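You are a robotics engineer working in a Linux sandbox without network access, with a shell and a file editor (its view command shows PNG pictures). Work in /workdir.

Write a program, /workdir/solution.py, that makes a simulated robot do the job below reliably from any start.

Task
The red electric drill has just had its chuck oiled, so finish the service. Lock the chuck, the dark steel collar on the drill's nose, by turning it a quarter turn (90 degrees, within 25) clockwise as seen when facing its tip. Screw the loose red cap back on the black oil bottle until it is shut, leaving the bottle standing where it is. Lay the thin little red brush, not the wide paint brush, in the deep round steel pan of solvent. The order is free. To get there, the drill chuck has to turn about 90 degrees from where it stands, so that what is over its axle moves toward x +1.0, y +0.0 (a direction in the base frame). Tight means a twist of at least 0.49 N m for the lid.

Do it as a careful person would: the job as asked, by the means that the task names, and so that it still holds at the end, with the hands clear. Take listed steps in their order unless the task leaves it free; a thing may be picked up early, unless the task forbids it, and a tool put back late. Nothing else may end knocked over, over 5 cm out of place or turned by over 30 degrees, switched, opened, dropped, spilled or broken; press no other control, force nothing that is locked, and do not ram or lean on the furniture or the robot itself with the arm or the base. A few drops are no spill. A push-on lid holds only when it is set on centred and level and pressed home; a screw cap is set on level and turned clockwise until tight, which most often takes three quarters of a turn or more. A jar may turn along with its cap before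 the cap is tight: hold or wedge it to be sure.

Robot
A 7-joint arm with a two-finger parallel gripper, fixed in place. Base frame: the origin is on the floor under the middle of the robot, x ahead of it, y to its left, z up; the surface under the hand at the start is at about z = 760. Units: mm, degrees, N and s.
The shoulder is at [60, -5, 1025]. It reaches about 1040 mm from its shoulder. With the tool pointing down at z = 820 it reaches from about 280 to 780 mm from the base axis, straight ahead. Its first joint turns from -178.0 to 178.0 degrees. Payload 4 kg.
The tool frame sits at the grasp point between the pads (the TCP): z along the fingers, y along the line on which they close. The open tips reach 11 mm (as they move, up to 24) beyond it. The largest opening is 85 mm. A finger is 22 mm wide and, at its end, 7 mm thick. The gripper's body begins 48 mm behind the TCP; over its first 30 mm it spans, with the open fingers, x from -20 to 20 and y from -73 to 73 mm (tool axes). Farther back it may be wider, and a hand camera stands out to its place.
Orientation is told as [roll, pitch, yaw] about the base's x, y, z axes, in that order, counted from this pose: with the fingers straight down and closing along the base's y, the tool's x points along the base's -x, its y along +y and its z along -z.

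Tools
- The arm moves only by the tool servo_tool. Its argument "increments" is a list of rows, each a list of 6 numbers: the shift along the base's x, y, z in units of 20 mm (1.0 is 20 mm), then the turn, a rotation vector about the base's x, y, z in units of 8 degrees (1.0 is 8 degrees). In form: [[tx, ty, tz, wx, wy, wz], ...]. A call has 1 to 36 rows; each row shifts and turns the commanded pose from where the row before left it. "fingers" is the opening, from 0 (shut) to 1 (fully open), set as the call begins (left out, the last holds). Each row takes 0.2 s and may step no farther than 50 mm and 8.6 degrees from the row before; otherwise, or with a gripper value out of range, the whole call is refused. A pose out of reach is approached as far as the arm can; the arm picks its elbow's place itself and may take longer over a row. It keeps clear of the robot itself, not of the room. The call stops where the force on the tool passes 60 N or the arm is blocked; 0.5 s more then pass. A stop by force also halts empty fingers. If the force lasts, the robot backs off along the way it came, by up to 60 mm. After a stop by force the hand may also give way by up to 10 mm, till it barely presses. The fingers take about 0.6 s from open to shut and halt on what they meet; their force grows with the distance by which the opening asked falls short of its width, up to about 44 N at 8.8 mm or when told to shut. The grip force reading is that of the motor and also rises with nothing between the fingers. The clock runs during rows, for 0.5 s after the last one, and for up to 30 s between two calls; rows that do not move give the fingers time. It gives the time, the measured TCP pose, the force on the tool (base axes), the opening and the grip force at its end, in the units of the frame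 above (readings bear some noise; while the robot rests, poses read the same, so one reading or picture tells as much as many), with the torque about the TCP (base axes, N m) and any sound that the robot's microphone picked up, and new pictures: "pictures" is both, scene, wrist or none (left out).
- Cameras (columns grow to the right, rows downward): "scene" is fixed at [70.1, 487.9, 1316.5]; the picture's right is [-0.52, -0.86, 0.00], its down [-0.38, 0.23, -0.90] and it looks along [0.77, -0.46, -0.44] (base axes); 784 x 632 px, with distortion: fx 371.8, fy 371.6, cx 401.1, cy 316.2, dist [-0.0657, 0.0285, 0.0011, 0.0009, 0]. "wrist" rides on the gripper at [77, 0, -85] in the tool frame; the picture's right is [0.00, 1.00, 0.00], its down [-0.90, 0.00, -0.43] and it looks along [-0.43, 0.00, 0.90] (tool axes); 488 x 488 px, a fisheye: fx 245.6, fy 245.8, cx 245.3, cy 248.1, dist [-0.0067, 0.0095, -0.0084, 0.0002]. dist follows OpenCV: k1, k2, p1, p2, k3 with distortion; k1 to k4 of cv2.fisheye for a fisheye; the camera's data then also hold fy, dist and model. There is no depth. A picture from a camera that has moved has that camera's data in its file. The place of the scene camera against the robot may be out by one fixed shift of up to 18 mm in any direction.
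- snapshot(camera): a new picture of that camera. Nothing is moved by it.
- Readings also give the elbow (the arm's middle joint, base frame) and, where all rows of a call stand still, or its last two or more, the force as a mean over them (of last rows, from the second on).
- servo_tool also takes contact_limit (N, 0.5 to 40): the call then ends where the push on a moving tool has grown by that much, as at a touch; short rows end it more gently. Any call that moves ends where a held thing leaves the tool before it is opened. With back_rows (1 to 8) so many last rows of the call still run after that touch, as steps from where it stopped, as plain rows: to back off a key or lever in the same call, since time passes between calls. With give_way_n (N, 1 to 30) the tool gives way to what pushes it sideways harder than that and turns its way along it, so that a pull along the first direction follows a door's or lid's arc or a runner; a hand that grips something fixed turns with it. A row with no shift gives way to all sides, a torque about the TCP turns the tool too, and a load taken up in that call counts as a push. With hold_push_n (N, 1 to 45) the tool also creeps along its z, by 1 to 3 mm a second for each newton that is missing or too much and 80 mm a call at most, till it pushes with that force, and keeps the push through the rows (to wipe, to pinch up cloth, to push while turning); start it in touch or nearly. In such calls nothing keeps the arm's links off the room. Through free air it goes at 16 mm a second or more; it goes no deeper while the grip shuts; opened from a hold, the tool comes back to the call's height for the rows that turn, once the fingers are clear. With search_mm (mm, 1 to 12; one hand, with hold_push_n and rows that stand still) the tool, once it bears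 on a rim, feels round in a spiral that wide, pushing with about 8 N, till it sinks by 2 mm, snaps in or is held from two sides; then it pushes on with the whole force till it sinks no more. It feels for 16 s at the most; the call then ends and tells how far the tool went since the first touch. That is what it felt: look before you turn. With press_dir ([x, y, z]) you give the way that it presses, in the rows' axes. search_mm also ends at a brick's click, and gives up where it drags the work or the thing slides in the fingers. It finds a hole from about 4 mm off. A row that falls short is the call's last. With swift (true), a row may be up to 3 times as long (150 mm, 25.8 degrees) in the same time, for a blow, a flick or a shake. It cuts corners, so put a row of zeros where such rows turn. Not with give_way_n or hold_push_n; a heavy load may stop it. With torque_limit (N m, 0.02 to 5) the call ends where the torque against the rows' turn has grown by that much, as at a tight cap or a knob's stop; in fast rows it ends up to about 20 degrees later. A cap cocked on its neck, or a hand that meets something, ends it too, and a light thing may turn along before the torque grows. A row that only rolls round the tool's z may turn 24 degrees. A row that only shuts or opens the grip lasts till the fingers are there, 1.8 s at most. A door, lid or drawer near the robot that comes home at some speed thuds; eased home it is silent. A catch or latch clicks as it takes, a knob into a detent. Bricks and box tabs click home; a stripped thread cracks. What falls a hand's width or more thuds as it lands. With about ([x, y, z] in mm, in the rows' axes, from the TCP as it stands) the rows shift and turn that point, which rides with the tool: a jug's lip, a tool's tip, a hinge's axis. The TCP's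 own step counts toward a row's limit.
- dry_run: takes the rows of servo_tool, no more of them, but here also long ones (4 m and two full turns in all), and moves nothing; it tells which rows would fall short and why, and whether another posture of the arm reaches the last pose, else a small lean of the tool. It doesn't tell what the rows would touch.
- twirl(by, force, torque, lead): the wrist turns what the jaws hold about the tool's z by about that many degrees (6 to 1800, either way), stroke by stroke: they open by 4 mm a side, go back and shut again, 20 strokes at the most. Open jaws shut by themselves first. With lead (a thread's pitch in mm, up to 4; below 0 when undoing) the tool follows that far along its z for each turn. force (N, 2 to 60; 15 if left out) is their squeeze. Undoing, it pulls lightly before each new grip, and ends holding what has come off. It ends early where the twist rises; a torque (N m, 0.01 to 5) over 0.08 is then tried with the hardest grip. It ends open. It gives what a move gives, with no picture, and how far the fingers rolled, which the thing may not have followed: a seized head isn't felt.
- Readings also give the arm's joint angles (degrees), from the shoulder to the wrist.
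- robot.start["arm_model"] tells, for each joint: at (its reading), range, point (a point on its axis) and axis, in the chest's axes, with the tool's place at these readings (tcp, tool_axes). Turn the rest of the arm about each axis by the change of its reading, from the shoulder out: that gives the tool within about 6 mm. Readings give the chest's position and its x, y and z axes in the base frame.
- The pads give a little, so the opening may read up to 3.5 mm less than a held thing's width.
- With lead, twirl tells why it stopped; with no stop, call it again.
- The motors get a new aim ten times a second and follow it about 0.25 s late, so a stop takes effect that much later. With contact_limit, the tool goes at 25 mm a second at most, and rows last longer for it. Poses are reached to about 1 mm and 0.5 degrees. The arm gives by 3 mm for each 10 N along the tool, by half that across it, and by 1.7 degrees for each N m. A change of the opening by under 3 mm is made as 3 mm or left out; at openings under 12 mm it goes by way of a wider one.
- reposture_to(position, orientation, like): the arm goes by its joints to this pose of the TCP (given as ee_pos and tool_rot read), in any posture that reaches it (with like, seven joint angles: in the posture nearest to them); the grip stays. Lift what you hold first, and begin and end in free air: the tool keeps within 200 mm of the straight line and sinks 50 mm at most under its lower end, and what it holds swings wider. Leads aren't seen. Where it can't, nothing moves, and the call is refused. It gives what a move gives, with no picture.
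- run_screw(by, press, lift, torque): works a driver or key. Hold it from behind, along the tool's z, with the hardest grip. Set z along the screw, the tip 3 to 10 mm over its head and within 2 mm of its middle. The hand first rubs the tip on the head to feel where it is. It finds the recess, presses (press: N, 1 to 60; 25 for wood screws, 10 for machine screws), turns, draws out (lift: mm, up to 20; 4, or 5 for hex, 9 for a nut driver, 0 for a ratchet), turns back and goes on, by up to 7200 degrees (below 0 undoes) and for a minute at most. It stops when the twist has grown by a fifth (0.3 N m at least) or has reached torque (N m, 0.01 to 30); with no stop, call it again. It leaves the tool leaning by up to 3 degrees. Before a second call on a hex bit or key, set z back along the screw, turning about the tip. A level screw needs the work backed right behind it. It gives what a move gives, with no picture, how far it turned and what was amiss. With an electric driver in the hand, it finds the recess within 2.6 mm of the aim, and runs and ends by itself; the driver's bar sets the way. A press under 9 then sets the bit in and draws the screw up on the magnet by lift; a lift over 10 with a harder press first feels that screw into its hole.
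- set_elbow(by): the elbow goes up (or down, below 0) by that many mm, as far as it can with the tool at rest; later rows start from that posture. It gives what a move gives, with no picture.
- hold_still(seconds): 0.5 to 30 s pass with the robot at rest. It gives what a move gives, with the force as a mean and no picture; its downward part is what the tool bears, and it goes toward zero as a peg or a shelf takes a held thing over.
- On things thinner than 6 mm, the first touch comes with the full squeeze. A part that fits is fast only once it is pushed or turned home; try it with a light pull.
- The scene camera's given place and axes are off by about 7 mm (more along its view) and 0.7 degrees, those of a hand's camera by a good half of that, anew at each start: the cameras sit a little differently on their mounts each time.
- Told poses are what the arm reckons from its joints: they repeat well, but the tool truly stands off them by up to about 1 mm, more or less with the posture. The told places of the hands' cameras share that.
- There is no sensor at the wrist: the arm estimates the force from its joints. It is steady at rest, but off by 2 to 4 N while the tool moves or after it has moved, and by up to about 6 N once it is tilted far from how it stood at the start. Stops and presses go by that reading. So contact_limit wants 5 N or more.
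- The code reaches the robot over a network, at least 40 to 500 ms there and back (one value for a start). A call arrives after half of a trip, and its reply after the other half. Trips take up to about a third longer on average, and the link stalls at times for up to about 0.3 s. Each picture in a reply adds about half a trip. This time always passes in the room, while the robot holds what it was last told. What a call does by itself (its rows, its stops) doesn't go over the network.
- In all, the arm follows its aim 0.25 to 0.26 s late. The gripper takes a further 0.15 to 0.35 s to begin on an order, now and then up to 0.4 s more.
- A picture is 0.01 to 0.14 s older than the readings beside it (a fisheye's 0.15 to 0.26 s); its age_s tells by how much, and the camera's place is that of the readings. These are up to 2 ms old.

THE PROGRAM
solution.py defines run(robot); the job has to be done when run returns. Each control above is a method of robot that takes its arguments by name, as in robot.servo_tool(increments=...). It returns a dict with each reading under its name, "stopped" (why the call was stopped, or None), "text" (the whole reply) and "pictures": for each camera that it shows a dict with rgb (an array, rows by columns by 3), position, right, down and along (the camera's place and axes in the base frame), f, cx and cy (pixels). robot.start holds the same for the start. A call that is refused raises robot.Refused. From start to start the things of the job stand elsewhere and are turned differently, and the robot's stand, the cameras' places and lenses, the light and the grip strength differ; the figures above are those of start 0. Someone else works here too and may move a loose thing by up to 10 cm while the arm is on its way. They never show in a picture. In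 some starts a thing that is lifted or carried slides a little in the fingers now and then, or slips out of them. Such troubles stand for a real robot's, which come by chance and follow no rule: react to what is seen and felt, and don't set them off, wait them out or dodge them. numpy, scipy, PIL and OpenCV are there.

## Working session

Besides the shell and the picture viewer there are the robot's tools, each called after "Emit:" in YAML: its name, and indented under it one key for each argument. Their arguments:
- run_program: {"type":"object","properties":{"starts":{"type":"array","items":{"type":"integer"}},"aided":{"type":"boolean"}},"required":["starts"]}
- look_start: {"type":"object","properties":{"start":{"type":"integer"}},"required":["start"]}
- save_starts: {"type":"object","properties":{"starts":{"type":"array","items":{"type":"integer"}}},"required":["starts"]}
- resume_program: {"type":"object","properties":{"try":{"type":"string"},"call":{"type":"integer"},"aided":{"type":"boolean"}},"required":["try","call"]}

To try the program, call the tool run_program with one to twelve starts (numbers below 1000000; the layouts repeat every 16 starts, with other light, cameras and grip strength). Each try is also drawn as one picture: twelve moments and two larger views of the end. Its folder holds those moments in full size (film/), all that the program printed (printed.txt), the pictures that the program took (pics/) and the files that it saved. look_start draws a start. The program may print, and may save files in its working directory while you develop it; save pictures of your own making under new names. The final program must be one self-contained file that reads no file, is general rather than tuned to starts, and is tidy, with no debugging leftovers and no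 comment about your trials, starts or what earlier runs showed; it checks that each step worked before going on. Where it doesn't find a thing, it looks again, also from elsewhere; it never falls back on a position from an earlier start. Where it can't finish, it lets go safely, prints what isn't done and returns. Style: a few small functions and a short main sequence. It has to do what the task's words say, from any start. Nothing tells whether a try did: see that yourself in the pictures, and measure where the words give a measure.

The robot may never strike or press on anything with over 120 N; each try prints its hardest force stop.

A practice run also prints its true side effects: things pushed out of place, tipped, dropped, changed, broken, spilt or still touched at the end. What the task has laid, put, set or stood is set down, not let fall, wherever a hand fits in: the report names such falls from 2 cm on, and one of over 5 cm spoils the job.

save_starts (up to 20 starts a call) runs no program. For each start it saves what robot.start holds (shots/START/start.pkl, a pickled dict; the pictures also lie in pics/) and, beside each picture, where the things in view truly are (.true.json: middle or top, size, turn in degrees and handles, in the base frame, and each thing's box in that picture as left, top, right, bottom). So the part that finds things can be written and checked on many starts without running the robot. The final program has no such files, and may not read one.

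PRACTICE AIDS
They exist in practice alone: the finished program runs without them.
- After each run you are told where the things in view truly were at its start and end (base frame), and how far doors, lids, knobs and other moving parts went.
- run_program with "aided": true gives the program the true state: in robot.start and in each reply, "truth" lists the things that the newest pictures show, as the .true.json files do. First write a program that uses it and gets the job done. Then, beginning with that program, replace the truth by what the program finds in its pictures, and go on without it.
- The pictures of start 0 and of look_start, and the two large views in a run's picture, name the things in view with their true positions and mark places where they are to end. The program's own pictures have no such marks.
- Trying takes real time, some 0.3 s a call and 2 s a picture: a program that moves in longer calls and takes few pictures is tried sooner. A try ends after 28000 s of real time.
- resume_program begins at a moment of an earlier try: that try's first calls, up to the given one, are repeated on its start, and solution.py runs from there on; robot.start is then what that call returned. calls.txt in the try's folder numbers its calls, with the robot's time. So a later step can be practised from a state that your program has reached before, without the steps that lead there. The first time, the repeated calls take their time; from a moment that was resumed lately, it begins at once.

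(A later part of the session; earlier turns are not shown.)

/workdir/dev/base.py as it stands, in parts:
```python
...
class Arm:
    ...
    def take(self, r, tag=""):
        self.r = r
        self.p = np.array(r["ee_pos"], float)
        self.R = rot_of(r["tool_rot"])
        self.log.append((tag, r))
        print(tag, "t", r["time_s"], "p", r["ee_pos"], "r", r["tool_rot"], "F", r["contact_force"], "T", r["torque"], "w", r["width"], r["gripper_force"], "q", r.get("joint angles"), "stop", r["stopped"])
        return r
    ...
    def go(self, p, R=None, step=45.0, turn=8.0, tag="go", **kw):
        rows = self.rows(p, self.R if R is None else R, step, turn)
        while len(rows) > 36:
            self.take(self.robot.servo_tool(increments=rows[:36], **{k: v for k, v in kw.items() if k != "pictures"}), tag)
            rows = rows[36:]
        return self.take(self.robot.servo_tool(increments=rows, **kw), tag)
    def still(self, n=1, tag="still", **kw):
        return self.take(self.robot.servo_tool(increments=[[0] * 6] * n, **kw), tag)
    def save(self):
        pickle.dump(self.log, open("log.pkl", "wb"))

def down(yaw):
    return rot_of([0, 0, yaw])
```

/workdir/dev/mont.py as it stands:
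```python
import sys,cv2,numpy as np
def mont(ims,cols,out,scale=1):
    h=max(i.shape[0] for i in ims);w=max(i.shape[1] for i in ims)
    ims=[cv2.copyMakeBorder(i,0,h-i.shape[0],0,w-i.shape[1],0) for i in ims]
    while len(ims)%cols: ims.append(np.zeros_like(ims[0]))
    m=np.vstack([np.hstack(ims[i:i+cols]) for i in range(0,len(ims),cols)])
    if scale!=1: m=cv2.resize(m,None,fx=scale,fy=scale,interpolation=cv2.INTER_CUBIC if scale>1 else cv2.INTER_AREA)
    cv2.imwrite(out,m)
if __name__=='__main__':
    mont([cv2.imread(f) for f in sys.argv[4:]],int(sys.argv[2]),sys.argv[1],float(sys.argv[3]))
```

View /workdir/pics/a.png

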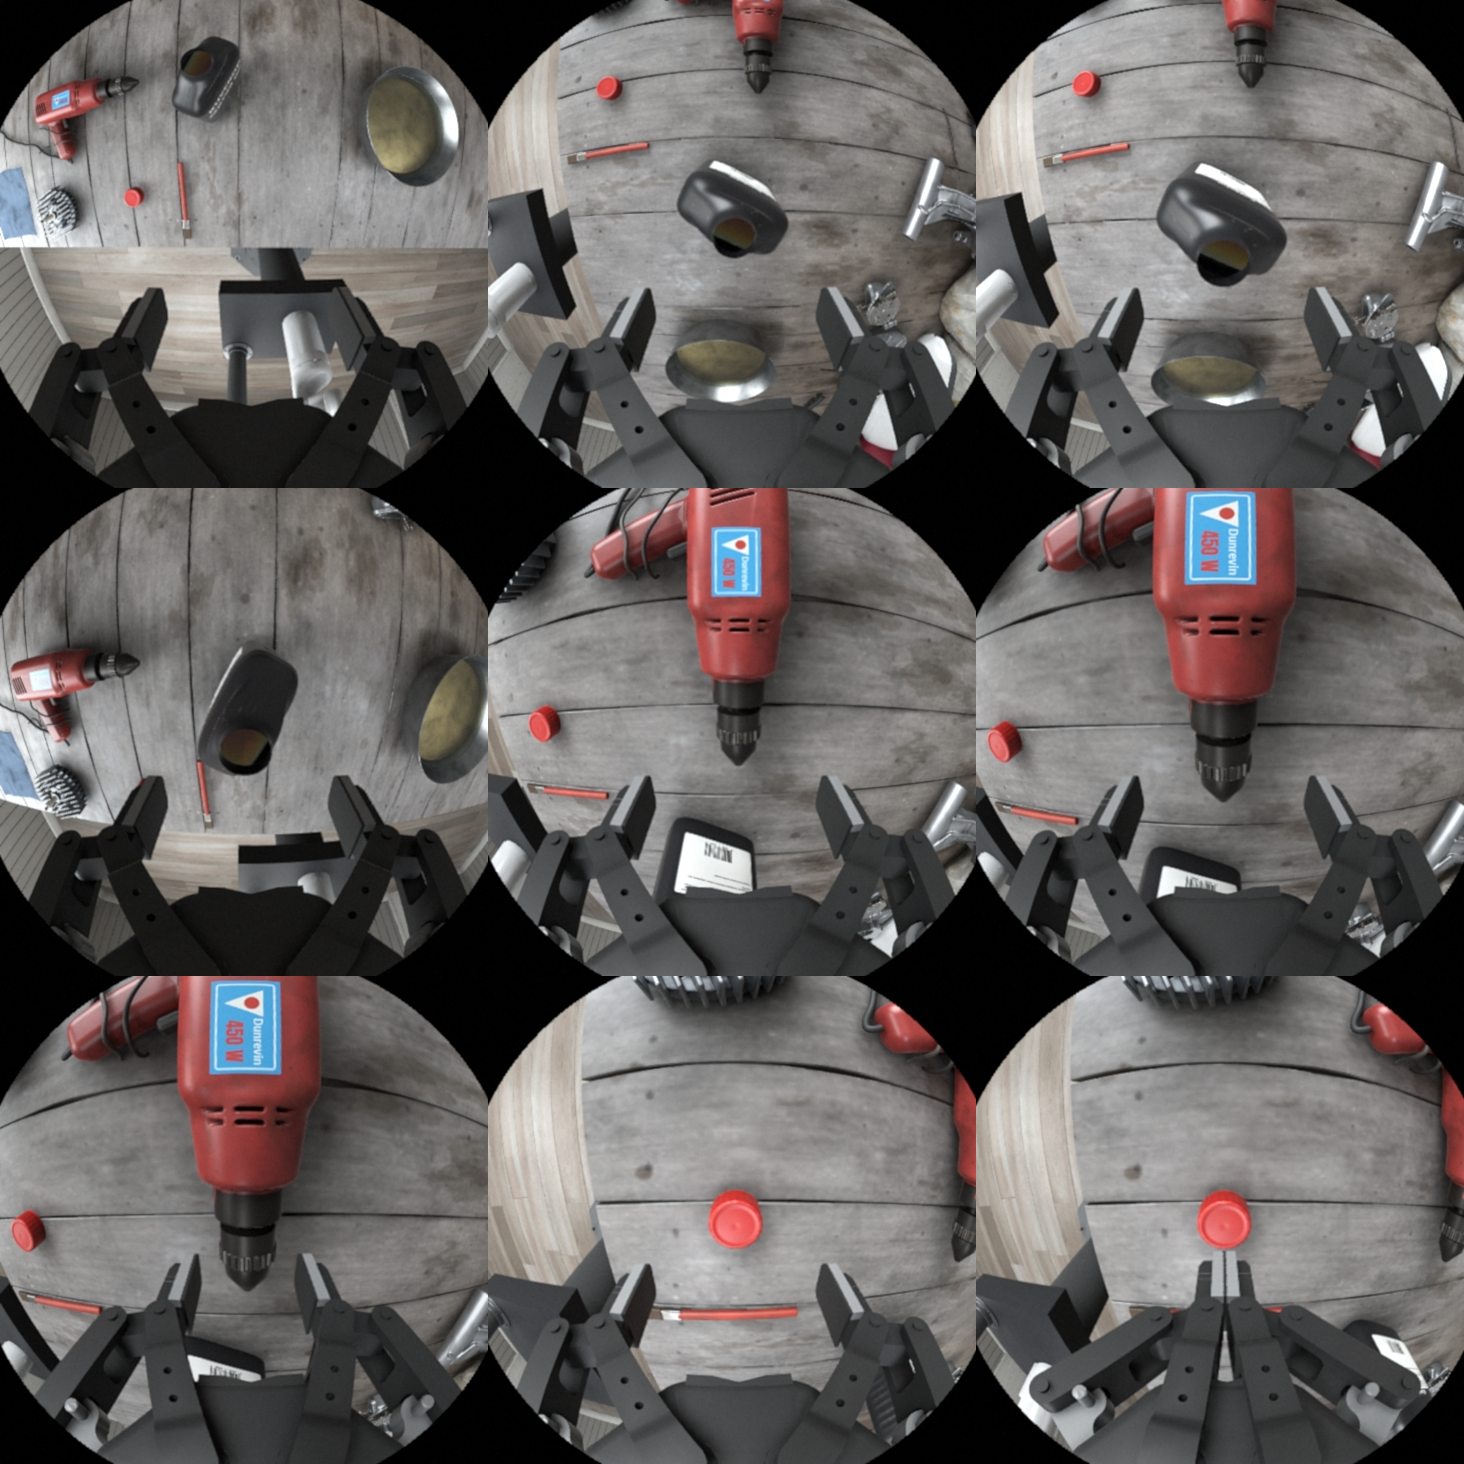

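```bash
cd /workdir; cat > dev/cam.py <<'EOF'
import numpy as np, cv2, pickle
from scipy.spatial.transform import Rotation as Rot
class View:
    def __init__(s,pic):
        s.rgb=pic['rgb']; s.C=np.array(pic['position'],float)
        M=np.array([pic['right'],pic['down'],pic['along']],float).T
        u,_,vt=np.linalg.svd(M); s.R=u@vt
        s.f=np.array([pic['f'],pic['fy']]); s.c=np.array([pic['cx'],pic['cy']]); s.k=np.array(pic['dist'],float); s.fish=pic['model']=='fisheye'
    def project(s,P):
        q=(np.asarray(P,float)-s.C)@s.R
        if s.fish:
            r=np.hypot(q[...,0],q[...,1])+1e-9; t=np.arctan2(r,q[...,2]); t2=t*t
            d=t*(1+t2*(s.k[0]+t2*(s.k[1]+t2*(s.k[2]+t2*s.k[3]))))
            return q[...,:2]*(d/r)[...,None]*s.f+s.c
        x=q[...,0]/q[...,2];y=q[...,1]/q[...,2];r2=x*x+y*y;k=s.k
        g=1+r2*(k[0]+r2*(k[1]+r2*k[4]))
        return np.stack([x*g+2*k[2]*x*y+k[3]*(r2+2*x*x),y*g+k[2]*(r2+2*y*y)+2*k[3]*x*y],-1)*s.f+s.c
    def ray(s,uv):
        m=(np.asarray(uv,float)-s.c)/s.f; d=np.hypot(m[...,0],m[...,1])+1e-9; t=d.copy()
        for _ in range(6):
            t2=t*t; t=d/(1+t2*(s.k[0]+t2*(s.k[1]+t2*(s.k[2]+t2*s.k[3]))))
        return np.concatenate([m*(np.sin(t)/d)[...,None],np.cos(t)[...,None]],-1)@s.R.T
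    def onplane(s,uv,z):
        d=s.ray(uv); return s.C+d*((z-s.C[2])/d[...,2])[...,None]
    def ortho(s,c,z,half,res):
        n=int(2*half/res); g=(np.arange(n)-(n-1)/2)*res
        X,Y=np.meshgrid(c[0]+g,c[1]-g); uv=s.project(np.stack([X,Y,np.full_like(X,z)],-1)).astype(np.float32)
        return cv2.remap(s.rgb,uv[...,0],uv[...,1],cv2.INTER_CUBIC)
def load(run): return pickle.load(open(f'/workdir/runs/{run}/log.pkl','rb'))
def grid(im,res,step=10):
    im=im.copy();n=im.shape[0];o=im.copy()
    for k in range(-30,31):
        x=int(round((n-1)/2+k*step/res))
        if 0<=x<n:
            cv2.line(o,(x,0),(x,n),(0,255,0) if k==0 else (0,255,255),1);cv2.line(o,(0,x),(n,x),(0,255,0) if k==0 else (0,255,255),1)
    return cv2.addWeighted(im,.8,o,.2,0)
EOF
cat > /tmp/t.py <<'EOF'
import sys;sys.path.insert(0,'/workdir/dev')
from cam import *;from mont import mont
L=load('002_start1');V={t:View(r['pictures']['wrist']) for t,r in L if 'wrist' in r.get('pictures',{})}
g=lambda im:(255*(im/255.)**0.6).astype(np.uint8)
ims=[grid(g(V[k].ortho([615,203],983,50,.25)),.25) for k in ('b0','b1','b2','b3')]
ims+=[grid(g(V[k].ortho([650,400],793,50,.25)),.25) for k in ('c1','c2')]
ims+=[grid(g(V['l1'].ortho([420,380],782,50,.25)),.25),grid(V['l0'].ortho([403,273],765,100,.5),.5)]
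mont([i[:,:,::-1] for i in ims],4,'/workdir/pics/a.png')
for t in L[-1][1]['truth']: print(t)
EOF
python3 /tmp/t.py | cut -c1-200 | head -20
```

```text
{'name': 'drill chuck', 'centre': [650.0, 381.0, 793.0], 'moves': 'turns', 'axis': [0.0, -1.0, 0.0], 'pivot': [650.0, 427.0, 793.0], 'now': -0.0, 'shut_open': [0.0, 360.0]}
{'name': 'motor oil bottle', 'centre': [615.0, 203.0, 871.0], 'size': [117.0, 58.0, 223.0], 'yaw': -27.0, 'tilt': 0, 'foot_top_z': [760.0, 983.0]}
{'name': 'small grease brush', 'centre': [403.0, 273.0, 765.0], 'size': [161.0, 16.0, 10.0], 'yaw': -178.0, 'tilt': 0, 'foot_top_z': [760.0, 770.0]}
{'name': 'parts wash pan', 'centre': [587.0, -175.0, 798.0], 'size': [240.0, 234.0, 76.0], 'yaw': -27.0, 'tilt': 0, 'foot_top_z': [760.0, 836.0]}
{'name': 'lid', 'centre': [420.0, 380.0, 771.0], 'size': [40.0, 40.0, 22.0], 'yaw': -90.0, 'tilt': 0, 'foot_top_z': [760.0, 782.0]}
{'name': 'cylinder head', 'centre': [400.0, 600.0, 782.0], 'size': [128.0, 128.0, 44.0], 'yaw': -70.0, 'tilt': 0, 'foot_top_z': [760.0, 804.0]}
{'name': 'dark grey wire offcut', 'centre': [561.0, 574.0, 781.0], 'corners': [[559.0, 517.0, 762.0], [554.0, 649.0, 764.0], [554.0, 649.0, 764.0], [559.0, 517.0, 762.0]], 'top_z': 799.0}
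{'name': 'drill trigger', 'centre': [604.0, 534.0, 777.0], 'moves': 'slides', 'axis': [-0.34, 0.94, 0.0], 'now': -0.0, 'shut_open': [0.0, 6.0]}
{'name': 'black wire offcut', 'centre': [594.0, 567.0, 785.0], 'corners': [[615.0, 643.0, 762.0], [615.0, 643.0, 762.0], [579.0, 514.0, 773.0], [580.0, 513.0, 777.0]], 'top_z': 806.0}
{'name': 'electric drill', 'centre': [602.0, 503.0, 793.0], 'size': [193.0, 167.0, 67.0], 'yaw': -90.0, 'tilt': 0, 'foot_top_z': [760.0, 827.0]}
```

View /workdir/pics/a.png

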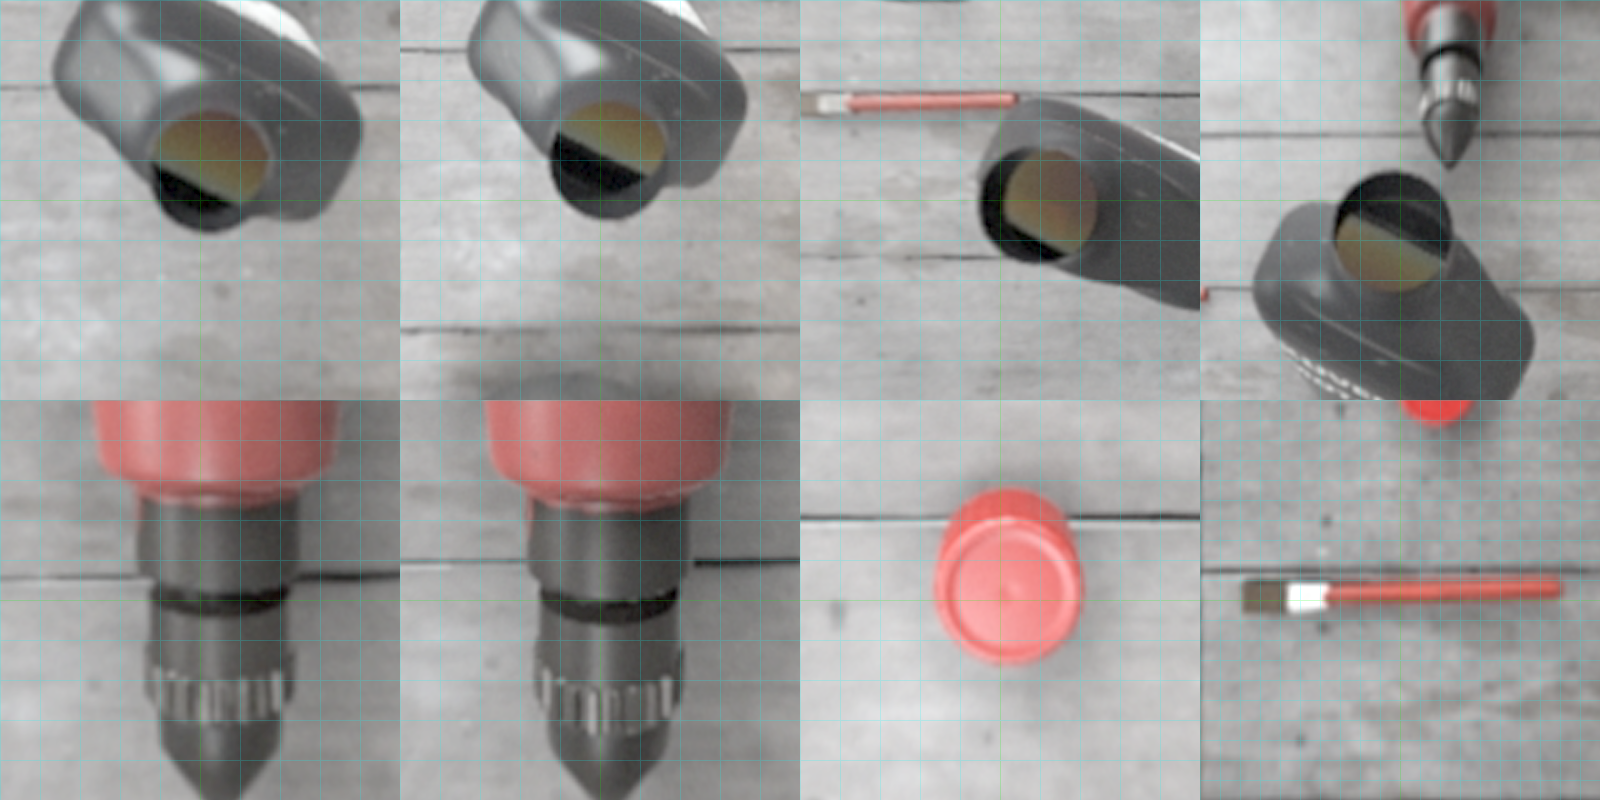

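```bash
cd /workdir; cat >> dev/base.py <<'EOF'

def show(r, *names):
    for t in r.get("truth", []):
        if any(n in t["name"] for n in names):
            print("     ", {k: v for k, v in t.items() if k not in ("size", "box", "axis", "pivot", "shut_open", "moves")})
def extra(r):
    known = ("time_s", "ee_pos", "tool_rot", "contact_force", "torque:", "width", "gripper_force", "joint", "elbow", "chest")
    for l in r["text"].splitlines():
        if not l.startswith(known): print("      >", l)
EOF
cat > dev/e2.py <<'EOF'
def run(robot):
    a = Arm(robot)
    try:
        a.take(robot.reposture_to(position=[420, 380, 1050], orientation=[0, 0, -10], like=[45, 20, 0, 70, 0, 90, 130]), "rep")
        a.go([420, 380, 820], down(-10), fingers=0.8)
        a.go([420, 380, 786], down(-10), step=10)
        a.go([420, 380, 786], down(-10))
        r = a.still(1, fingers=0, pictures="wrist", tag="grip"); show(r, "lid", "bottle"); extra(r)
        r = a.go([420, 380, 1030], down(-10), pictures="wrist", tag="lift"); show(r, "lid", "bottle")
        a.go([615, 203, 1030], down(0))
        r = a.go([615, 203, 1015], down(0), pictures="both", tag="over"); show(r, "lid", "bottle")
        a.still(3)
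        r = a.go([615, 203, 960], down(0), step=2, contact_limit=6, pictures="both", tag="touch"); show(r, "lid", "bottle"); extra(r)
        r = a.still(5, hold_push_n=12, pictures="wrist", tag="push"); show(r, "lid", "bottle"); extra(r)
        for i in range(10):
            r = a.take(robot.servo_tool(increments=[[0, 0, 0, 0, 0, -0.5]] * 8, hold_push_n=12, torque_limit=0.6, pictures="wrist"), "turn"); show(r, "lid", "bottle"); extra(r)
            if r["stopped"]: break
    finally:
        a.save()
EOF
cat dev/base.py dev/e2.py > solution.py
```

```text
(no output)
```

Emit:
run_program:
  starts: [1]
  aided: true

```text
start 1: the program ran to its end; ended at 47 s after 21 calls; force stops 0; side effects: motor oil was pushed out of place; motor oil/cap is still touched; picture: runs/003_start1/film.png
truly, at the start (base frame, mm): drill chuck middle [650.0, 381.0, 793.0], turned to -0.0 degrees (shut 0.0, open 360.0); motor oil bottle middle [615.0, 203.0, 871.0], turned -27.0 degrees; small grease brush middle [403.0, 273.0, 765.0], turned -178.0 degrees; parts wash pan middle [587.0, -175.0, 798.0], turned -27.0 degrees; lid middle [420.0, 380.0, 771.0], turned -90.0 degrees
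truly, at the end (base frame, mm): drill chuck middle [650.0, 381.0, 793.0], turned to -0.0 degrees (shut 0.0, open 360.0); motor oil bottle middle [615.0, 202.0, 872.0], turned -95.0 degrees; small grease brush middle [403.0, 273.0, 765.0], turned -178.0 degrees; parts wash pan middle [587.0, -175.0, 798.0], turned -27.0 degrees; lid middle [615.0, 202.0, 976.0], turned -38.0 degrees; electric drill middle [602.0, 503.0, 793.0], turned -90.0 degrees; drill trigger middle [604.0, 534.0, 777.0], slid to -0.0 (shut 0.0, open 6.0); roller lever middle [931.0, 17.0, 814.0], turned to 0.1 degrees (shut 0.0, open 18.0); black wire offcut middle [594.0, 567.0, 785.0]; dark grey wire offcut middle [561.0, 574.0, 781.0]; selector wheel middle [928.0, -30.0, 807.0], turned to 0.0 degrees (shut -36.0, open 36.0); gear selector middle [933.0, -28.0, 788.0], turned -70.0 degrees
truly, parts that move: drill chuck turns from 0 (shut) to 360 (open) degrees: -0 at the start, -0 to -0 on the way, -0 at the end; drill trigger slides from 0 (shut) to 6 (open) mm: -0 at the start, -0 to -0 on the way, -0 at the end; roller lever turns from 0 (shut) to 18 (open) degrees: 0.1 at the start, 0.1 to 0.1 on the way, 0.1 at the end; selector wheel turns from -36 (shut) to 36 (open) degrees: 0 at the start, 0 to 0 on the way, 0 at the end; lever roller turns from 0 (shut) to 360 (open) degrees: 0.1 at the start, 0.1 to 0.1 on the way, 0.1 at the end
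name': 'lid', 'centre': [615.0, 202.0, 977.0], 'yaw': 153.0, 'tilt': 0, 'foot_top_z': [966.0, 988.0]}
turn t 33.8 p [615.2, 203.1, 989.7] r [-0.3, -0.1, -159.7] F [2.5, 0.4, 11.4] T [-0.08, 0.09, 0.0] w 38.8 40.0 q [33.8, 43.5, 32.6, 56.5, -22.1, 85.4, 13.3] stop None
      {'name': 'motor oil bottle', 'centre': [615.0, 202.0, 871.0], 'yaw': -28.0, 'tilt': 0, 'foot_top_z': [760.0, 983.0]}
      {'name': 'lid', 'centre': [615.0, 202.0, 977.0], 'yaw': 122.0, 'tilt': 0, 'foot_top_z': [966.0, 988.0]}
turn t 36.4 p [615.4, 202.9, 989.4] r [-0.2, 0.0, 168.5] F [3.3, -1.2, 11.5] T [0.15, 0.27, 0.11] w 38.8 40.0 q [36.3, 44.3, 38.5, 57.0, -26.1, 86.0, -16.2] stop None
      {'name': 'motor oil bottle', 'centre': [615.0, 202.0, 871.0], 'yaw': -28.0, 'tilt': 0, 'foot_top_z': [760.0, 983.0]}
      {'name': 'lid', 'centre': [615.0, 202.0, 976.0], 'yaw': 90.0, 'tilt': 0, 'foot_top_z': [965.0, 987.0]}
turn t 39.0 p [615.3, 202.7, 989.0] r [-0.3, 0.1, 136.3] F [0.7, 0.0, 12.3] T [0.06, -0.05, 0.2] w 38.8 40.0 q [38.6, 45.3, 44.5, 57.5, -30.1, 86.9, -46.1] stop None
      {'name': 'motor oil bottle', 'centre': [615.0, 202.0, 871.0], 'yaw': -28.0, 'tilt': 0, 'foot_top_z': [760.0, 983.0]}
      {'name': 'lid', 'centre': [615.0, 202.0, 976.0], 'yaw': 57.0, 'tilt': 0, 'foot_top_z': [965.0, 987.0]}
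turn t 41.6 p [615.7, 201.9, 988.5] r [-0.4, 0.0, 104.3] F [3.8, -1.9, 10.8] T [0.04, 0.61, 0.11] w 38.8 39.3 q [40.6, 46.6, 50.2, 57.9, -34.1, 88.0, -75.7] stop None
      {'name': 'motor oil bottle', 'centre': [615.0, 201.0, 872.0], 'yaw': -34.0, 'tilt': 0, 'foot_top_z': [760.0, 983.0]}
      {'name': 'lid', 'centre': [615.0, 201.0, 976.0], 'yaw': 25.0, 'tilt': 0, 'foot_top_z': [965.0, 987.0]}
turn t 44.6 p [614.5, 202.3, 988.4] r [-0.3, -0.2, 72.6] F [-0.9, -0.8, 10.5] T [0.04, 0.19, 0.22] w 38.8 39.4 q [42.5, 48.0, 55.7, 58.1, -38.0, 89.6, -105.4] stop None
      {'name': 'motor oil bottle', 'centre': [614.0, 202.0, 871.0], 'yaw': -63.0, 'tilt': 0, 'foot_top_z': [760.0, 983.0]}
      {'name': 'lid', 'centre': [614.0, 202.0, 976.0], 'yaw': -6.0, 'tilt': 0, 'foot_top_z': [965.0, 987.0]}
turn t 47.2 p [614.7, 202.6, 988.4] r [-0.3, -0.4, 40.4] F [0.8, -1.3, 11.5] T [0.13, 0.14, 0.17] w 38.8 39.5 q [44.2, 49.5, 61.1, 58.4, -41.9, 91.0, -135.6] stop None
      {'name': 'motor oil bottle', 'centre': [615.0, 202.0, 871.0], 'yaw': -95.0, 'tilt': 0, 'foot_top_z': [760.0, 983.0]}
      {'name': 'lid', 'centre': [615.0, 202.0, 976.0], 'yaw': -38.0, 'tilt': 0, 'foot_top_z': [965.0, 987.0]}
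```

```bash
cd /workdir; cut -c1-220 runs/003_start1/printed.txt | head -42; cd runs/003_start1/pics; ls | grep png | tr '\n' ' '
```

```text
start t 0.0 p [191.6, 324.3, 1121.0] r [0.1, 0.1, 0.0] F [0.0, 0.0, 0.0] T [0.0, 0.0, 0.0] w 85.1 0.1 q [67.5, 4.9, 0.0, 87.6, -0.1, 87.5, 112.4] stop None
rep t 2.2 p [420.5, 379.5, 1049.8] r [0.2, 0.1, -10.0] F [0.1, -1.1, 1.1] T [0.1, -0.15, 0.07] w 85.1 0.1 q [49.0, 29.8, 5.0, 65.8, -2.7, 84.4, 125.6] stop None
go t 4.2 p [419.7, 381.1, 820.7] r [-0.4, -0.2, -10.1] F [0.9, 0.0, 0.2] T [0.04, -0.03, 0.04] w 68.4 0.0 q [49.0, 42.7, 3.8, 87.8, -2.8, 49.8, 125.6] stop None
go t 5.8 p [420.0, 379.7, 785.4] r [0.0, 0.1, -10.0] F [0.0, -1.4, 1.0] T [0.04, 0.01, 0.12] w 68.4 0.1 q [48.0, 45.8, 2.7, 89.4, -2.9, 44.9, 126.0] stop None
go t 6.9 p [419.9, 379.3, 786.1] r [0.0, 0.1, -10.0] F [-0.1, 0.6, -0.5] T [0.01, 0.05, -0.01] w 68.4 0.1 q [47.9, 45.7, 2.7, 89.4, -2.9, 45.0, 126.0] stop None
grip t 9.1 p [419.9, 379.3, 786.1] r [0.0, 0.1, -10.0] F [0.0, 0.6, -0.5] T [0.01, 0.05, -0.01] w 38.8 39.8 q [47.9, 45.7, 2.7, 89.4, -2.9, 45.0, 126.0] stop None
      {'name': 'motor oil bottle', 'centre': [615.0, 203.0, 871.0], 'yaw': -27.0, 'tilt': 0, 'foot_top_z': [760.0, 983.0]}
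      {'name': 'lid', 'centre': [420.0, 379.0, 771.0], 'yaw': -90.0, 'tilt': 0, 'foot_top_z': [760.0, 782.0]}
      > mean force: [-0.01, 0.59, -0.48]
lift t 11.2 p [419.4, 379.6, 1030.6] r [0.3, 0.0, -10.0] F [2.4, 1.9, -0.2] T [-0.17, 0.26, -0.04] w 38.8 39.8 q [48.4, 30.0, 3.7, 69.0, -2.1, 80.9, 125.2] stop None
      {'name': 'motor oil bottle', 'centre': [615.0, 203.0, 871.0], 'yaw': -27.0, 'tilt': 0, 'foot_top_z': [760.0, 983.0]}
      {'name': 'lid', 'centre': [420.0, 379.0, 1015.0], 'yaw': -90.0, 'tilt': 0, 'foot_top_z': [1004.0, 1027.0]}
go t 13.5 p [616.5, 203.2, 1029.2] r [0.1, 0.1, 0.0] F [0.7, -1.0, 0.5] T [0.16, -0.03, 0.1] w 38.8 39.6 q [21.3, 41.3, 3.5, 49.1, -2.5, 89.7, 161.4] stop None
over t 14.5 p [613.7, 203.6, 1015.7] r [-0.1, -0.2, 0.0] F [-0.2, -0.4, 0.8] T [0.01, 0.01, 0.17] w 38.8 39.6 q [21.6, 40.8, 3.4, 52.4, -2.0, 86.7, 161.1] stop None
      {'name': 'motor oil bottle', 'centre': [615.0, 203.0, 871.0], 'yaw': -27.0, 'tilt': 0, 'foot_top_z': [760.0, 983.0]}
      {'name': 'lid', 'centre': [614.0, 203.0, 1002.0], 'yaw': -79.0, 'tilt': 0, 'foot_top_z': [991.0, 1014.0]}
still t 16.2 p [613.9, 203.5, 1015.0] r [-0.2, -0.1, 0.0] F [0.4, -0.4, -0.2] T [0.15, 0.08, 0.15] w 38.8 39.2 q [21.6, 40.9, 3.4, 52.4, -2.0, 86.7, 161.1] stop None
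touch t 18.6 p [614.0, 203.8, 1006.7] r [-0.1, -0.3, 0.0] F [0.8, 0.5, 1.2] T [-0.07, 0.03, 0.04] w 38.8 39.8 q [21.5, 40.9, 3.1, 53.9, -1.9, 85.0, 161.0] stop stopped in row 7: the force on the tool changed by as much a
      {'name': 'motor oil bottle', 'centre': [615.0, 203.0, 871.0], 'yaw': -27.0, 'tilt': 0, 'foot_top_z': [760.0, 983.0]}
      {'name': 'lid', 'centre': [614.0, 203.0, 993.0], 'yaw': -79.0, 'tilt': 0, 'foot_top_z': [982.0, 1004.0]}
      > stopped in row 7: the force on the tool changed by as much as was asked; the commanded pose now lies on the row's line, as far along as the tool got
push t 20.8 p [614.7, 202.9, 991.8] r [-0.1, -0.6, 0.0] F [0.6, -0.4, 10.9] T [-0.03, 0.44, 0.16] w 38.8 39.4 q [21.4, 41.0, 2.8, 56.4, -1.6, 82.1, 160.9] stop None
      {'name': 'motor oil bottle', 'centre': [615.0, 202.0, 872.0], 'yaw': -27.0, 'tilt': 0, 'foot_top_z': [760.0, 983.0]}
      {'name': 'lid', 'centre': [615.0, 202.0, 979.0], 'yaw': -79.0, 'tilt': 0, 'foot_top_z': [967.0, 990.0]}
      > mean force: [1.55, 0.12, 3.9]
turn t 23.4 p [614.7, 203.0, 991.4] r [0.0, -0.5, -31.5] F [-2.6, -1.0, 10.8] T [-0.2, -0.27, 0.18] w 38.8 39.8 q [24.1, 41.2, 8.8, 56.3, -5.4, 82.5, 131.7] stop None
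      {'name': 'motor oil bottle', 'centre': [615.0, 202.0, 872.0], 'yaw': -27.0, 'tilt': 0, 'foot_top_z': [760.0, 983.0]}
      {'name': 'lid', 'centre': [615.0, 202.0, 978.0], 'yaw': -110.0, 'tilt': 0, 'foot_top_z': [967.0, 989.0]}
turn t 26.0 p [614.6, 203.3, 991.0] r [0.1, -0.4, -63.6] F [-1.3, -1.3, 12.8] T [-0.11, -0.05, 0.2] w 38.8 39.6 q [26.8, 41.6, 14.9, 56.2, -9.5, 83.1, 101.9] stop None
      {'name': 'motor oil bottle', 'centre': [615.0, 202.0, 872.0], 'yaw': -28.0, 'tilt': 0, 'foot_top_z': [760.0, 983.0]}
      {'name': 'lid', 'centre': [615.0, 202.0, 978.0], 'yaw': -143.0, 'tilt': 0, 'foot_top_z': [967.0, 989.0]}
turn t 28.6 p [614.7, 203.3, 990.6] r [0.2, -0.4, -95.5] F [3.8, 1.0, 10.6] T [-0.22, 0.55, -0.02] w 38.8 39.6 q [29.4, 42.1, 20.9, 56.3, -13.5, 83.7, 72.4] stop None
      {'name': 'motor oil bottle', 'centre': [615.0, 202.0, 872.0], 'yaw': -28.0, 'tilt': 0, 'foot_top_z': [760.0, 983.0]}
      {'name': 'lid', 'centre': [615.0, 202.0, 977.0], 'yaw': -174.0, 'tilt': 0, 'foot_top_z': [966.0, 989.0]}
turn t 31.2 p [614.9, 203.2, 990.2] r [0.0, -0.1, -127.7] F [2.2, -0.4, 11.3] T [0.01, 0.47, 0.25] w 38.8 40.3 q [31.6, 42.8, 26.8, 56.3, -17.8, 84.6, 42.8] stop None
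      {'name': 'motor oil bottle', 'centre': [615.0, 202.0, 872.0], 'yaw': -28.0, 'tilt': 0, 'foot_top_z': [760.0, 983.0]}
      {'name': 'lid', 'centre': [615.0, 202.0, 977.0], 'yaw': 153.0, 'tilt': 0, 'foot_top_z': [966.0, 988.0]}
turn t 33.8 p [615.2, 203.1, 989.7] r [-0.3, -0.1, -159.7] F [2.5, 0.4, 11.4] T [-0.08, 0.09, 0.0] w 38.8 40.0 q [33.8, 43.5, 32.6, 56.5, -22.1, 85.4, 13.3] stop None
      {'name': 'motor oil bottle', 'centre': [615.0, 202.0, 871.0], 'yaw': -28.0, 'tilt': 0, 'foot_top_z': [760.0, 983.0]}
      {'name': 'lid', 'centre': [615.0, 202.0, 977.0], 'yaw': 122.0, 'tilt': 0, 'foot_top_z': [966.0, 988.0]}
turn t 36.4 p [615.4, 202.9, 989.4] r [-0.2, 0.0, 168.5] F [3.3, -1.2, 11.5] T [0.15, 0.27, 0.11] w 38.8 40.0 q [36.3, 44.3, 38.5, 57.0, -26.1, 86.0, -16.2] stop None
      {'name': 'motor oil bottle', 'centre': [615.0, 202.0, 871.0], 'yaw': -28.0, 'tilt': 0, 'foot_top_z': [760.0, 983.0]}
000_scene.png 000_wrist.png 006_wrist.png 007_wrist.png 010_scene.png 010_wrist.png 012_scene.png 012_wrist.png 013_wrist.png 014_wrist.png 015_wrist.png 017_wrist.png 018_wrist.png 020_wrist.png 021_wrist.png 023_wrist.png 024_wrist.png 026_wrist.png 027_wrist.png 
```

```bash
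cd /workdir; cat runs/003_start1/calls.txt | tail -12; cat > dev/e3.py <<'EOF'
def brief(r):
    T = {t["name"]: t for t in r.get("truth", [])}
    b, l = T.get("motor oil bottle"), T.get("lid")
    if b and l: print("      bottle", b["centre"], b["yaw"], b["tilt"], "lid", l["centre"], l["yaw"], "rel", (l["yaw"] - b["yaw"]) % 360)
def run(robot):
    a = Arm(robot)
    try:
        r = a.still(8, hold_push_n=42, pictures="wrist", tag="push"); brief(r); extra(r)
        for i in range(16):
            r = a.take(robot.servo_tool(increments=[[0, 0, 0, 0, 0, -0.25]] * 3, hold_push_n=42, pictures="wrist"), "turn"); brief(r)
        for i in range(3):
            r = a.take(robot.hold_still(seconds=1), "hold"); extra(r)
    finally:
        a.save()
EOF
cat dev/base.py dev/e3.py > solution.py
```

```text
10 18.6 s servo_tool
11 20.8 s servo_tool
12 23.4 s servo_tool
13 26.0 s servo_tool
14 28.6 s servo_tool
15 31.2 s servo_tool
16 33.8 s servo_tool
17 36.4 s servo_tool
18 39.0 s servo_tool
19 41.6 s servo_tool
20 44.6 s servo_tool
21 47.2 s servo_tool
```

Emit:
resume_program:
  try: "003_start1"
  call: 18
  aided: true

```text
start 1: the program ran to its end; ended at 73 s after 20 calls; force stops 0; side effects: motor oil was pushed out of place; motor oil is still touched; motor oil/cap is still touched; picture: runs/004_start1/film.png
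truly, at the start (base frame, mm): drill chuck middle [650.0, 381.0, 793.0], turned to -0.0 degrees (shut 0.0, open 360.0); motor oil bottle middle [615.0, 203.0, 871.0], turned -27.0 degrees; small grease brush middle [403.0, 273.0, 765.0], turned -178.0 degrees; parts wash pan middle [587.0, -175.0, 798.0], turned -27.0 degrees; lid middle [420.0, 380.0, 771.0], turned -90.0 degrees
truly, at the end (base frame, mm): drill chuck middle [650.0, 381.0, 793.0], turned to -0.0 degrees (shut 0.0, open 360.0); motor oil bottle middle [616.0, 202.0, 871.0], turned -62.0 degrees; small grease brush middle [403.0, 273.0, 765.0], turned -178.0 degrees; parts wash pan middle [587.0, -175.0, 798.0], turned -27.0 degrees; lid middle [616.0, 202.0, 976.0], turned -10.0 degrees; electric drill middle [602.0, 503.0, 793.0], turned -90.0 degrees; drill trigger middle [604.0, 534.0, 777.0], slid to -0.0 (shut 0.0, open 6.0); roller lever middle [931.0, 17.0, 814.0], turned to 0.1 degrees (shut 0.0, open 18.0); black wire offcut middle [594.0, 567.0, 785.0]; selector wheel middle [928.0, -30.0, 807.0], turned to 0.0 degrees (shut -36.0, open 36.0); dark grey wire offcut middle [561.0, 574.0, 781.0]; gear selector middle [933.0, -28.0, 788.0], turned -70.0 degrees
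truly, parts that move: drill chuck turns from 0 (shut) to 360 (open) degrees: -0 at the start, -0 to -0 on the way, -0 at the end; drill trigger slides from 0 (shut) to 6 (open) mm: -0 at the start, -0 to -0 on the way, -0 at the end; roller lever turns from 0 (shut) to 18 (open) degrees: 0.1 at the start, 0.1 to 0.1 on the way, 0.1 at the end; selector wheel turns from -36 (shut) to 36 (open) degrees: 0 at the start, 0 to 0 on the way, 0 at the end; lever roller turns from 0 (shut) to 360 (open) degrees: 0.1 at the start, 0.1 to 0.1 on the way, 0.1 at the end
, 60.4, -37.4, 86.2, -95.0] stop None
      bottle [617.0, 204.0, 871.0] -37.0 0 lid [617.0, 204.0, 976.0] 15.0 rel 52.0
turn t 57.8 p [616.5, 203.6, 975.4] r [-0.6, -1.0, 76.8] F [2.9, 0.1, 39.7] T [-0.18, 0.72, 0.43] w 39.1 39.3 q [42.4, 48.2, 54.6, 60.1, -38.3, 86.9, -100.6] stop None
      bottle [617.0, 203.0, 871.0] -38.0 0 lid [617.0, 203.0, 976.0] 14.0 rel 52.0
turn t 59.4 p [616.9, 204.2, 973.9] r [-0.6, -1.2, 70.8] F [1.5, 0.6, 39.1] T [0.15, 0.57, 0.34] w 39.1 39.5 q [43.0, 48.5, 55.7, 60.6, -39.2, 86.7, -106.1] stop None
      bottle [617.0, 203.0, 871.0] -38.0 0 lid [617.0, 203.0, 976.0] 14.0 rel 52.0
turn t 61.0 p [617.2, 204.0, 973.7] r [-0.4, -1.0, 65.1] F [3.0, -0.7, 39.6] T [0.32, 1.01, 0.54] w 38.8 39.7 q [43.1, 48.9, 56.6, 60.2, -39.8, 87.3, -111.5] stop None
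      bottle [617.0, 202.0, 871.0] -39.0 0 lid [617.0, 202.0, 976.0] 13.0 rel 52.0
turn t 62.7 p [617.0, 202.8, 973.7] r [-0.4, -1.3, 59.1] F [1.1, -0.4, 40.4] T [0.1, 0.6, 0.46] w 38.8 40.2 q [43.5, 49.0, 57.7, 60.8, -40.7, 87.3, -116.8] stop None
      bottle [616.0, 201.0, 871.0] -44.0 0 lid [616.0, 201.0, 976.0] 8.0 rel 52.0
turn t 64.3 p [616.8, 202.8, 973.7] r [-0.4, -1.4, 53.0] F [-0.5, -1.6, 41.4] T [0.18, 0.53, 0.46] w 38.8 40.1 q [43.9, 49.3, 58.8, 61.0, -41.4, 87.4, -122.5] stop None
      bottle [616.0, 201.0, 871.0] -50.0 0 lid [616.0, 201.0, 976.0] 2.0 rel 52.0
turn t 65.9 p [617.0, 203.3, 973.7] r [-0.3, -1.7, 47.0] F [0.4, 0.0, 41.0] T [0.04, 0.15, 0.42] w 38.8 39.7 q [44.4, 49.5, 59.8, 61.4, -42.2, 87.4, -128.0] stop None
      bottle [616.0, 202.0, 871.0] -56.0 0 lid [616.0, 202.0, 976.0] -4.0 rel 52.0
turn t 67.5 p [617.2, 203.0, 973.6] r [-0.3, -1.6, 40.9] F [-1.0, 0.5, 41.3] T [0.01, 0.41, 0.45] w 38.8 39.6 q [44.7, 49.9, 60.9, 61.2, -42.8, 87.8, -133.8] stop None
      bottle [616.0, 202.0, 871.0] -62.0 0 lid [616.0, 202.0, 976.0] -10.0 rel 52.0
hold t 69.5 p [617.2, 203.1, 973.6] r [-0.3, -1.6, 40.9] F [-0.8, 0.8, 40.6] T [-0.31, 0.25, 0.48] w 38.8 40.6 q [44.7, 49.9, 60.9, 61.2, -42.9, 87.8, -133.8] stop None
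      > mean force: [-0.9, 0.59, 40.73]
hold t 71.3 p [617.2, 203.1, 973.6] r [-0.3, -1.6, 40.8] F [-1.0, 0.5, 40.8] T [0.09, 0.33, 0.32] w 38.8 40.1 q [44.7, 49.9, 60.9, 61.2, -42.9, 87.8, -133.9] stop None
      > mean force: [-0.91, 0.62, 40.73]
hold t 73.2 p [617.2, 203.1, 973.6] r [-0.3, -1.6, 40.8] F [-0.8, 0.8, 41.1] T [-0.14, 0.4, 0.33] w 38.8 39.5 q [44.7, 49.9, 60.9, 61.2, -42.9, 87.8, -133.9] stop None
      > mean force: [-0.9, 0.63, 40.76]
```

```bash
cd /workdir; sed 's/ q \[.*\] stop/ stop/' runs/004_start1/printed.txt | head -24 | cut -c1-160; cd runs/004_start1/pics; ls | grep png | tr '\n' ' '; python3 ../../../dev/mont.py /workdir/pics/a.png 3 1 ../../003_start1/pics/010_wrist.png ../../003_start1/pics/013_wrist.png $(ls *wrist.png | tail -1)
```

```text
start t 39.0 p [615.2, 202.8, 989.0] r [-0.3, 0.1, 136.3] F [0.7, 0.0, 12.3] T [0.06, -0.05, 0.2] w 38.8 39.1 stop None
push t 41.6 p [615.1, 202.8, 988.8] r [-0.7, 0.3, 136.1] F [-6.9, -2.5, 42.6] T [-0.11, 0.3, 0.1] w 38.8 39.4 stop None
      bottle [615.0, 202.0, 871.0] -28.0 0 lid [615.0, 202.0, 976.0] 57.0 rel 85.0
      > mean force: [-5.76, -1.64, 36.11]
turn t 43.2 p [615.1, 202.7, 988.5] r [-0.9, 0.3, 130.2] F [-7.4, -2.9, 40.4] T [-0.43, 0.14, 0.01] w 39.1 40.0 stop None
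      bottle [615.0, 202.0, 872.0] -28.0 0 lid [615.0, 202.0, 976.0] 52.0 rel 80.0
turn t 44.8 p [615.1, 202.4, 988.0] r [-1.0, 0.5, 124.5] F [-6.4, -4.1, 42.7] T [-0.23, 0.34, 0.07] w 39.1 39.9 stop None
      bottle [615.0, 202.0, 871.0] -28.0 0 lid [615.0, 202.0, 976.0] 46.0 rel 74.0
turn t 46.4 p [615.1, 202.4, 987.8] r [-0.9, 0.4, 118.3] F [-6.5, -0.4, 42.7] T [-0.49, 0.19, 0.15] w 39.1 40.1 stop None
      bottle [615.0, 202.0, 871.0] -28.0 0 lid [615.0, 202.0, 976.0] 40.0 rel 68.0
turn t 48.0 p [615.1, 202.4, 987.5] r [-0.9, 0.3, 112.6] F [-5.8, -1.0, 42.3] T [-0.42, 0.23, 0.31] w 39.1 40.0 stop None
      bottle [615.0, 202.0, 871.0] -28.0 0 lid [615.0, 202.0, 976.0] 34.0 rel 62.0
turn t 49.6 p [615.2, 202.9, 986.9] r [-0.9, -0.1, 106.8] F [-5.6, -2.7, 40.8] T [-0.16, 0.12, 0.49] w 38.8 39.7 stop None
      bottle [615.0, 203.0, 871.0] -29.0 0 lid [615.0, 203.0, 976.0] 29.0 rel 58.0
turn t 51.2 p [615.6, 203.2, 985.9] r [-0.9, -0.4, 101.3] F [-2.3, 0.0, 40.3] T [-0.25, 0.35, 0.59] w 38.8 39.5 stop None
      bottle [615.0, 203.0, 871.0] -30.0 0 lid [615.0, 203.0, 976.0] 24.0 rel 54.0
turn t 52.8 p [616.1, 203.7, 984.7] r [-1.1, -0.5, 95.3] F [-0.6, 0.2, 39.8] T [-0.26, 0.49, 0.7] w 39.1 39.6 stop None
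      bottle [616.0, 204.0, 871.0] -33.0 0 lid [616.0, 204.0, 976.0] 20.0 rel 53.0
turn t 54.5 p [616.8, 203.8, 982.9] r [-1.3, -0.7, 89.4] F [0.9, -0.7, 36.9] T [0.14, 0.49, 0.62] w 39.1 39.6 stop None
      bottle [617.0, 204.0, 871.0] -36.0 0 lid [617.0, 204.0, 976.0] 16.0 rel 52.0
turn t 56.2 p [616.8, 203.9, 978.0] r [-1.2, -1.0, 82.8] F [1.8, 1.0, 36.6] T [0.09, 0.57, 0.45] w 39.1 39.6 stop None
      bottle [617.0, 204.0, 871.0] -37.0 0 lid [617.0, 204.0, 976.0] 15.0 rel 52.0
turn t 57.8 p [616.5, 203.6, 975.4] r [-0.6, -1.0, 76.8] F [2.9, 0.1, 39.7] T [-0.18, 0.72, 0.43] w 39.1 39.3 stop None
      bottle [617.0, 203.0, 871.0] -38.0 0 lid [617.0, 203.0, 976.0] 14.0 rel 52.0
025_wrist.png 027_wrist.png 028_wrist.png 029_wrist.png 031_wrist.png 032_wrist.png 033_wrist.png 034_wrist.png 036_wrist.png 037_wrist.png 038_wrist.png 039_wrist.png 041_wrist.png 042_wrist.png 043_wrist.png 044_wrist.png 046_wrist.png 047_wrist.png 
```

View /workdir/pics/a.png

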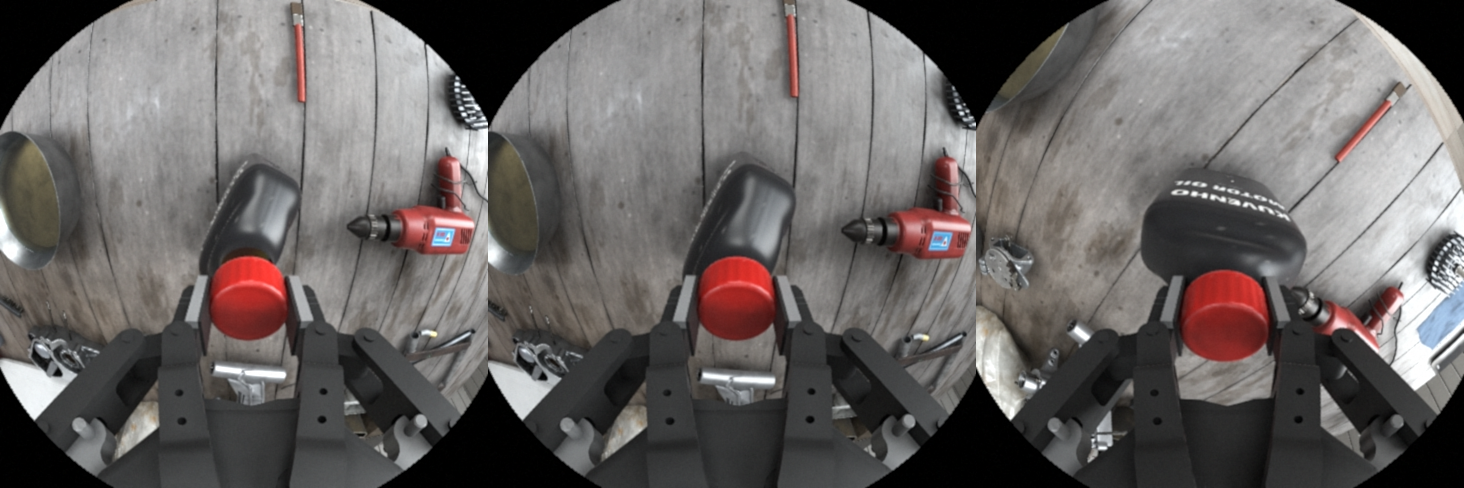

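```bash
cd /workdir; sed -i 's/"q", r.get("joint angles"), "stop", r\["stopped"\])/"q7", r.get("joint angles")[6], "stop", str(r["stopped"])[:60])/' dev/base.py; cat >> dev/base.py <<'EOF'
def brief(r):
    T = {t["name"]: t for t in r.get("truth", [])}
    b, l = T.get("motor oil bottle"), T.get("lid")
    if b and l: print("      bottle", b["centre"], b["yaw"], b["tilt"], "lid", l["centre"], l["yaw"], "rel", (l["yaw"] - b["yaw"]) % 360)
def tz(robot, n=8):
    v = [robot.servo_tool(increments=[[0] * 6])["torque"][2] for _ in range(n)]
    print("      tz", v, round(np.mean(v), 3))
EOF
cat > dev/e3.py <<'EOF'
def run(robot):
    a = Arm(robot)
    try:
        tz(robot)
        for L in (0.2, 0.3, 0.4, 0.5, 0.6, 0.7, 0.8):
            a.still(1, fingers=0.6, tag="open")
            a.go([615, 202.5, 990], down(120), tag="back"); a.go([615, 202.5, 990], down(120), tag="back")
            a.still(1, fingers=0, tag="shut")
            r = a.still(3, hold_push_n=42, tag="push")
            r = a.take(robot.servo_tool(increments=[[0, 0, 0, 0, 0, -0.25]] * 20, hold_push_n=42, torque_limit=L, pictures="wrist"), "turn %.1f" % L); brief(r); extra(r)
            tz(robot, 5)
    finally:
        a.save()
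EOF
cat dev/base.py dev/e3.py > solution.py
```

```text
(no output)
```

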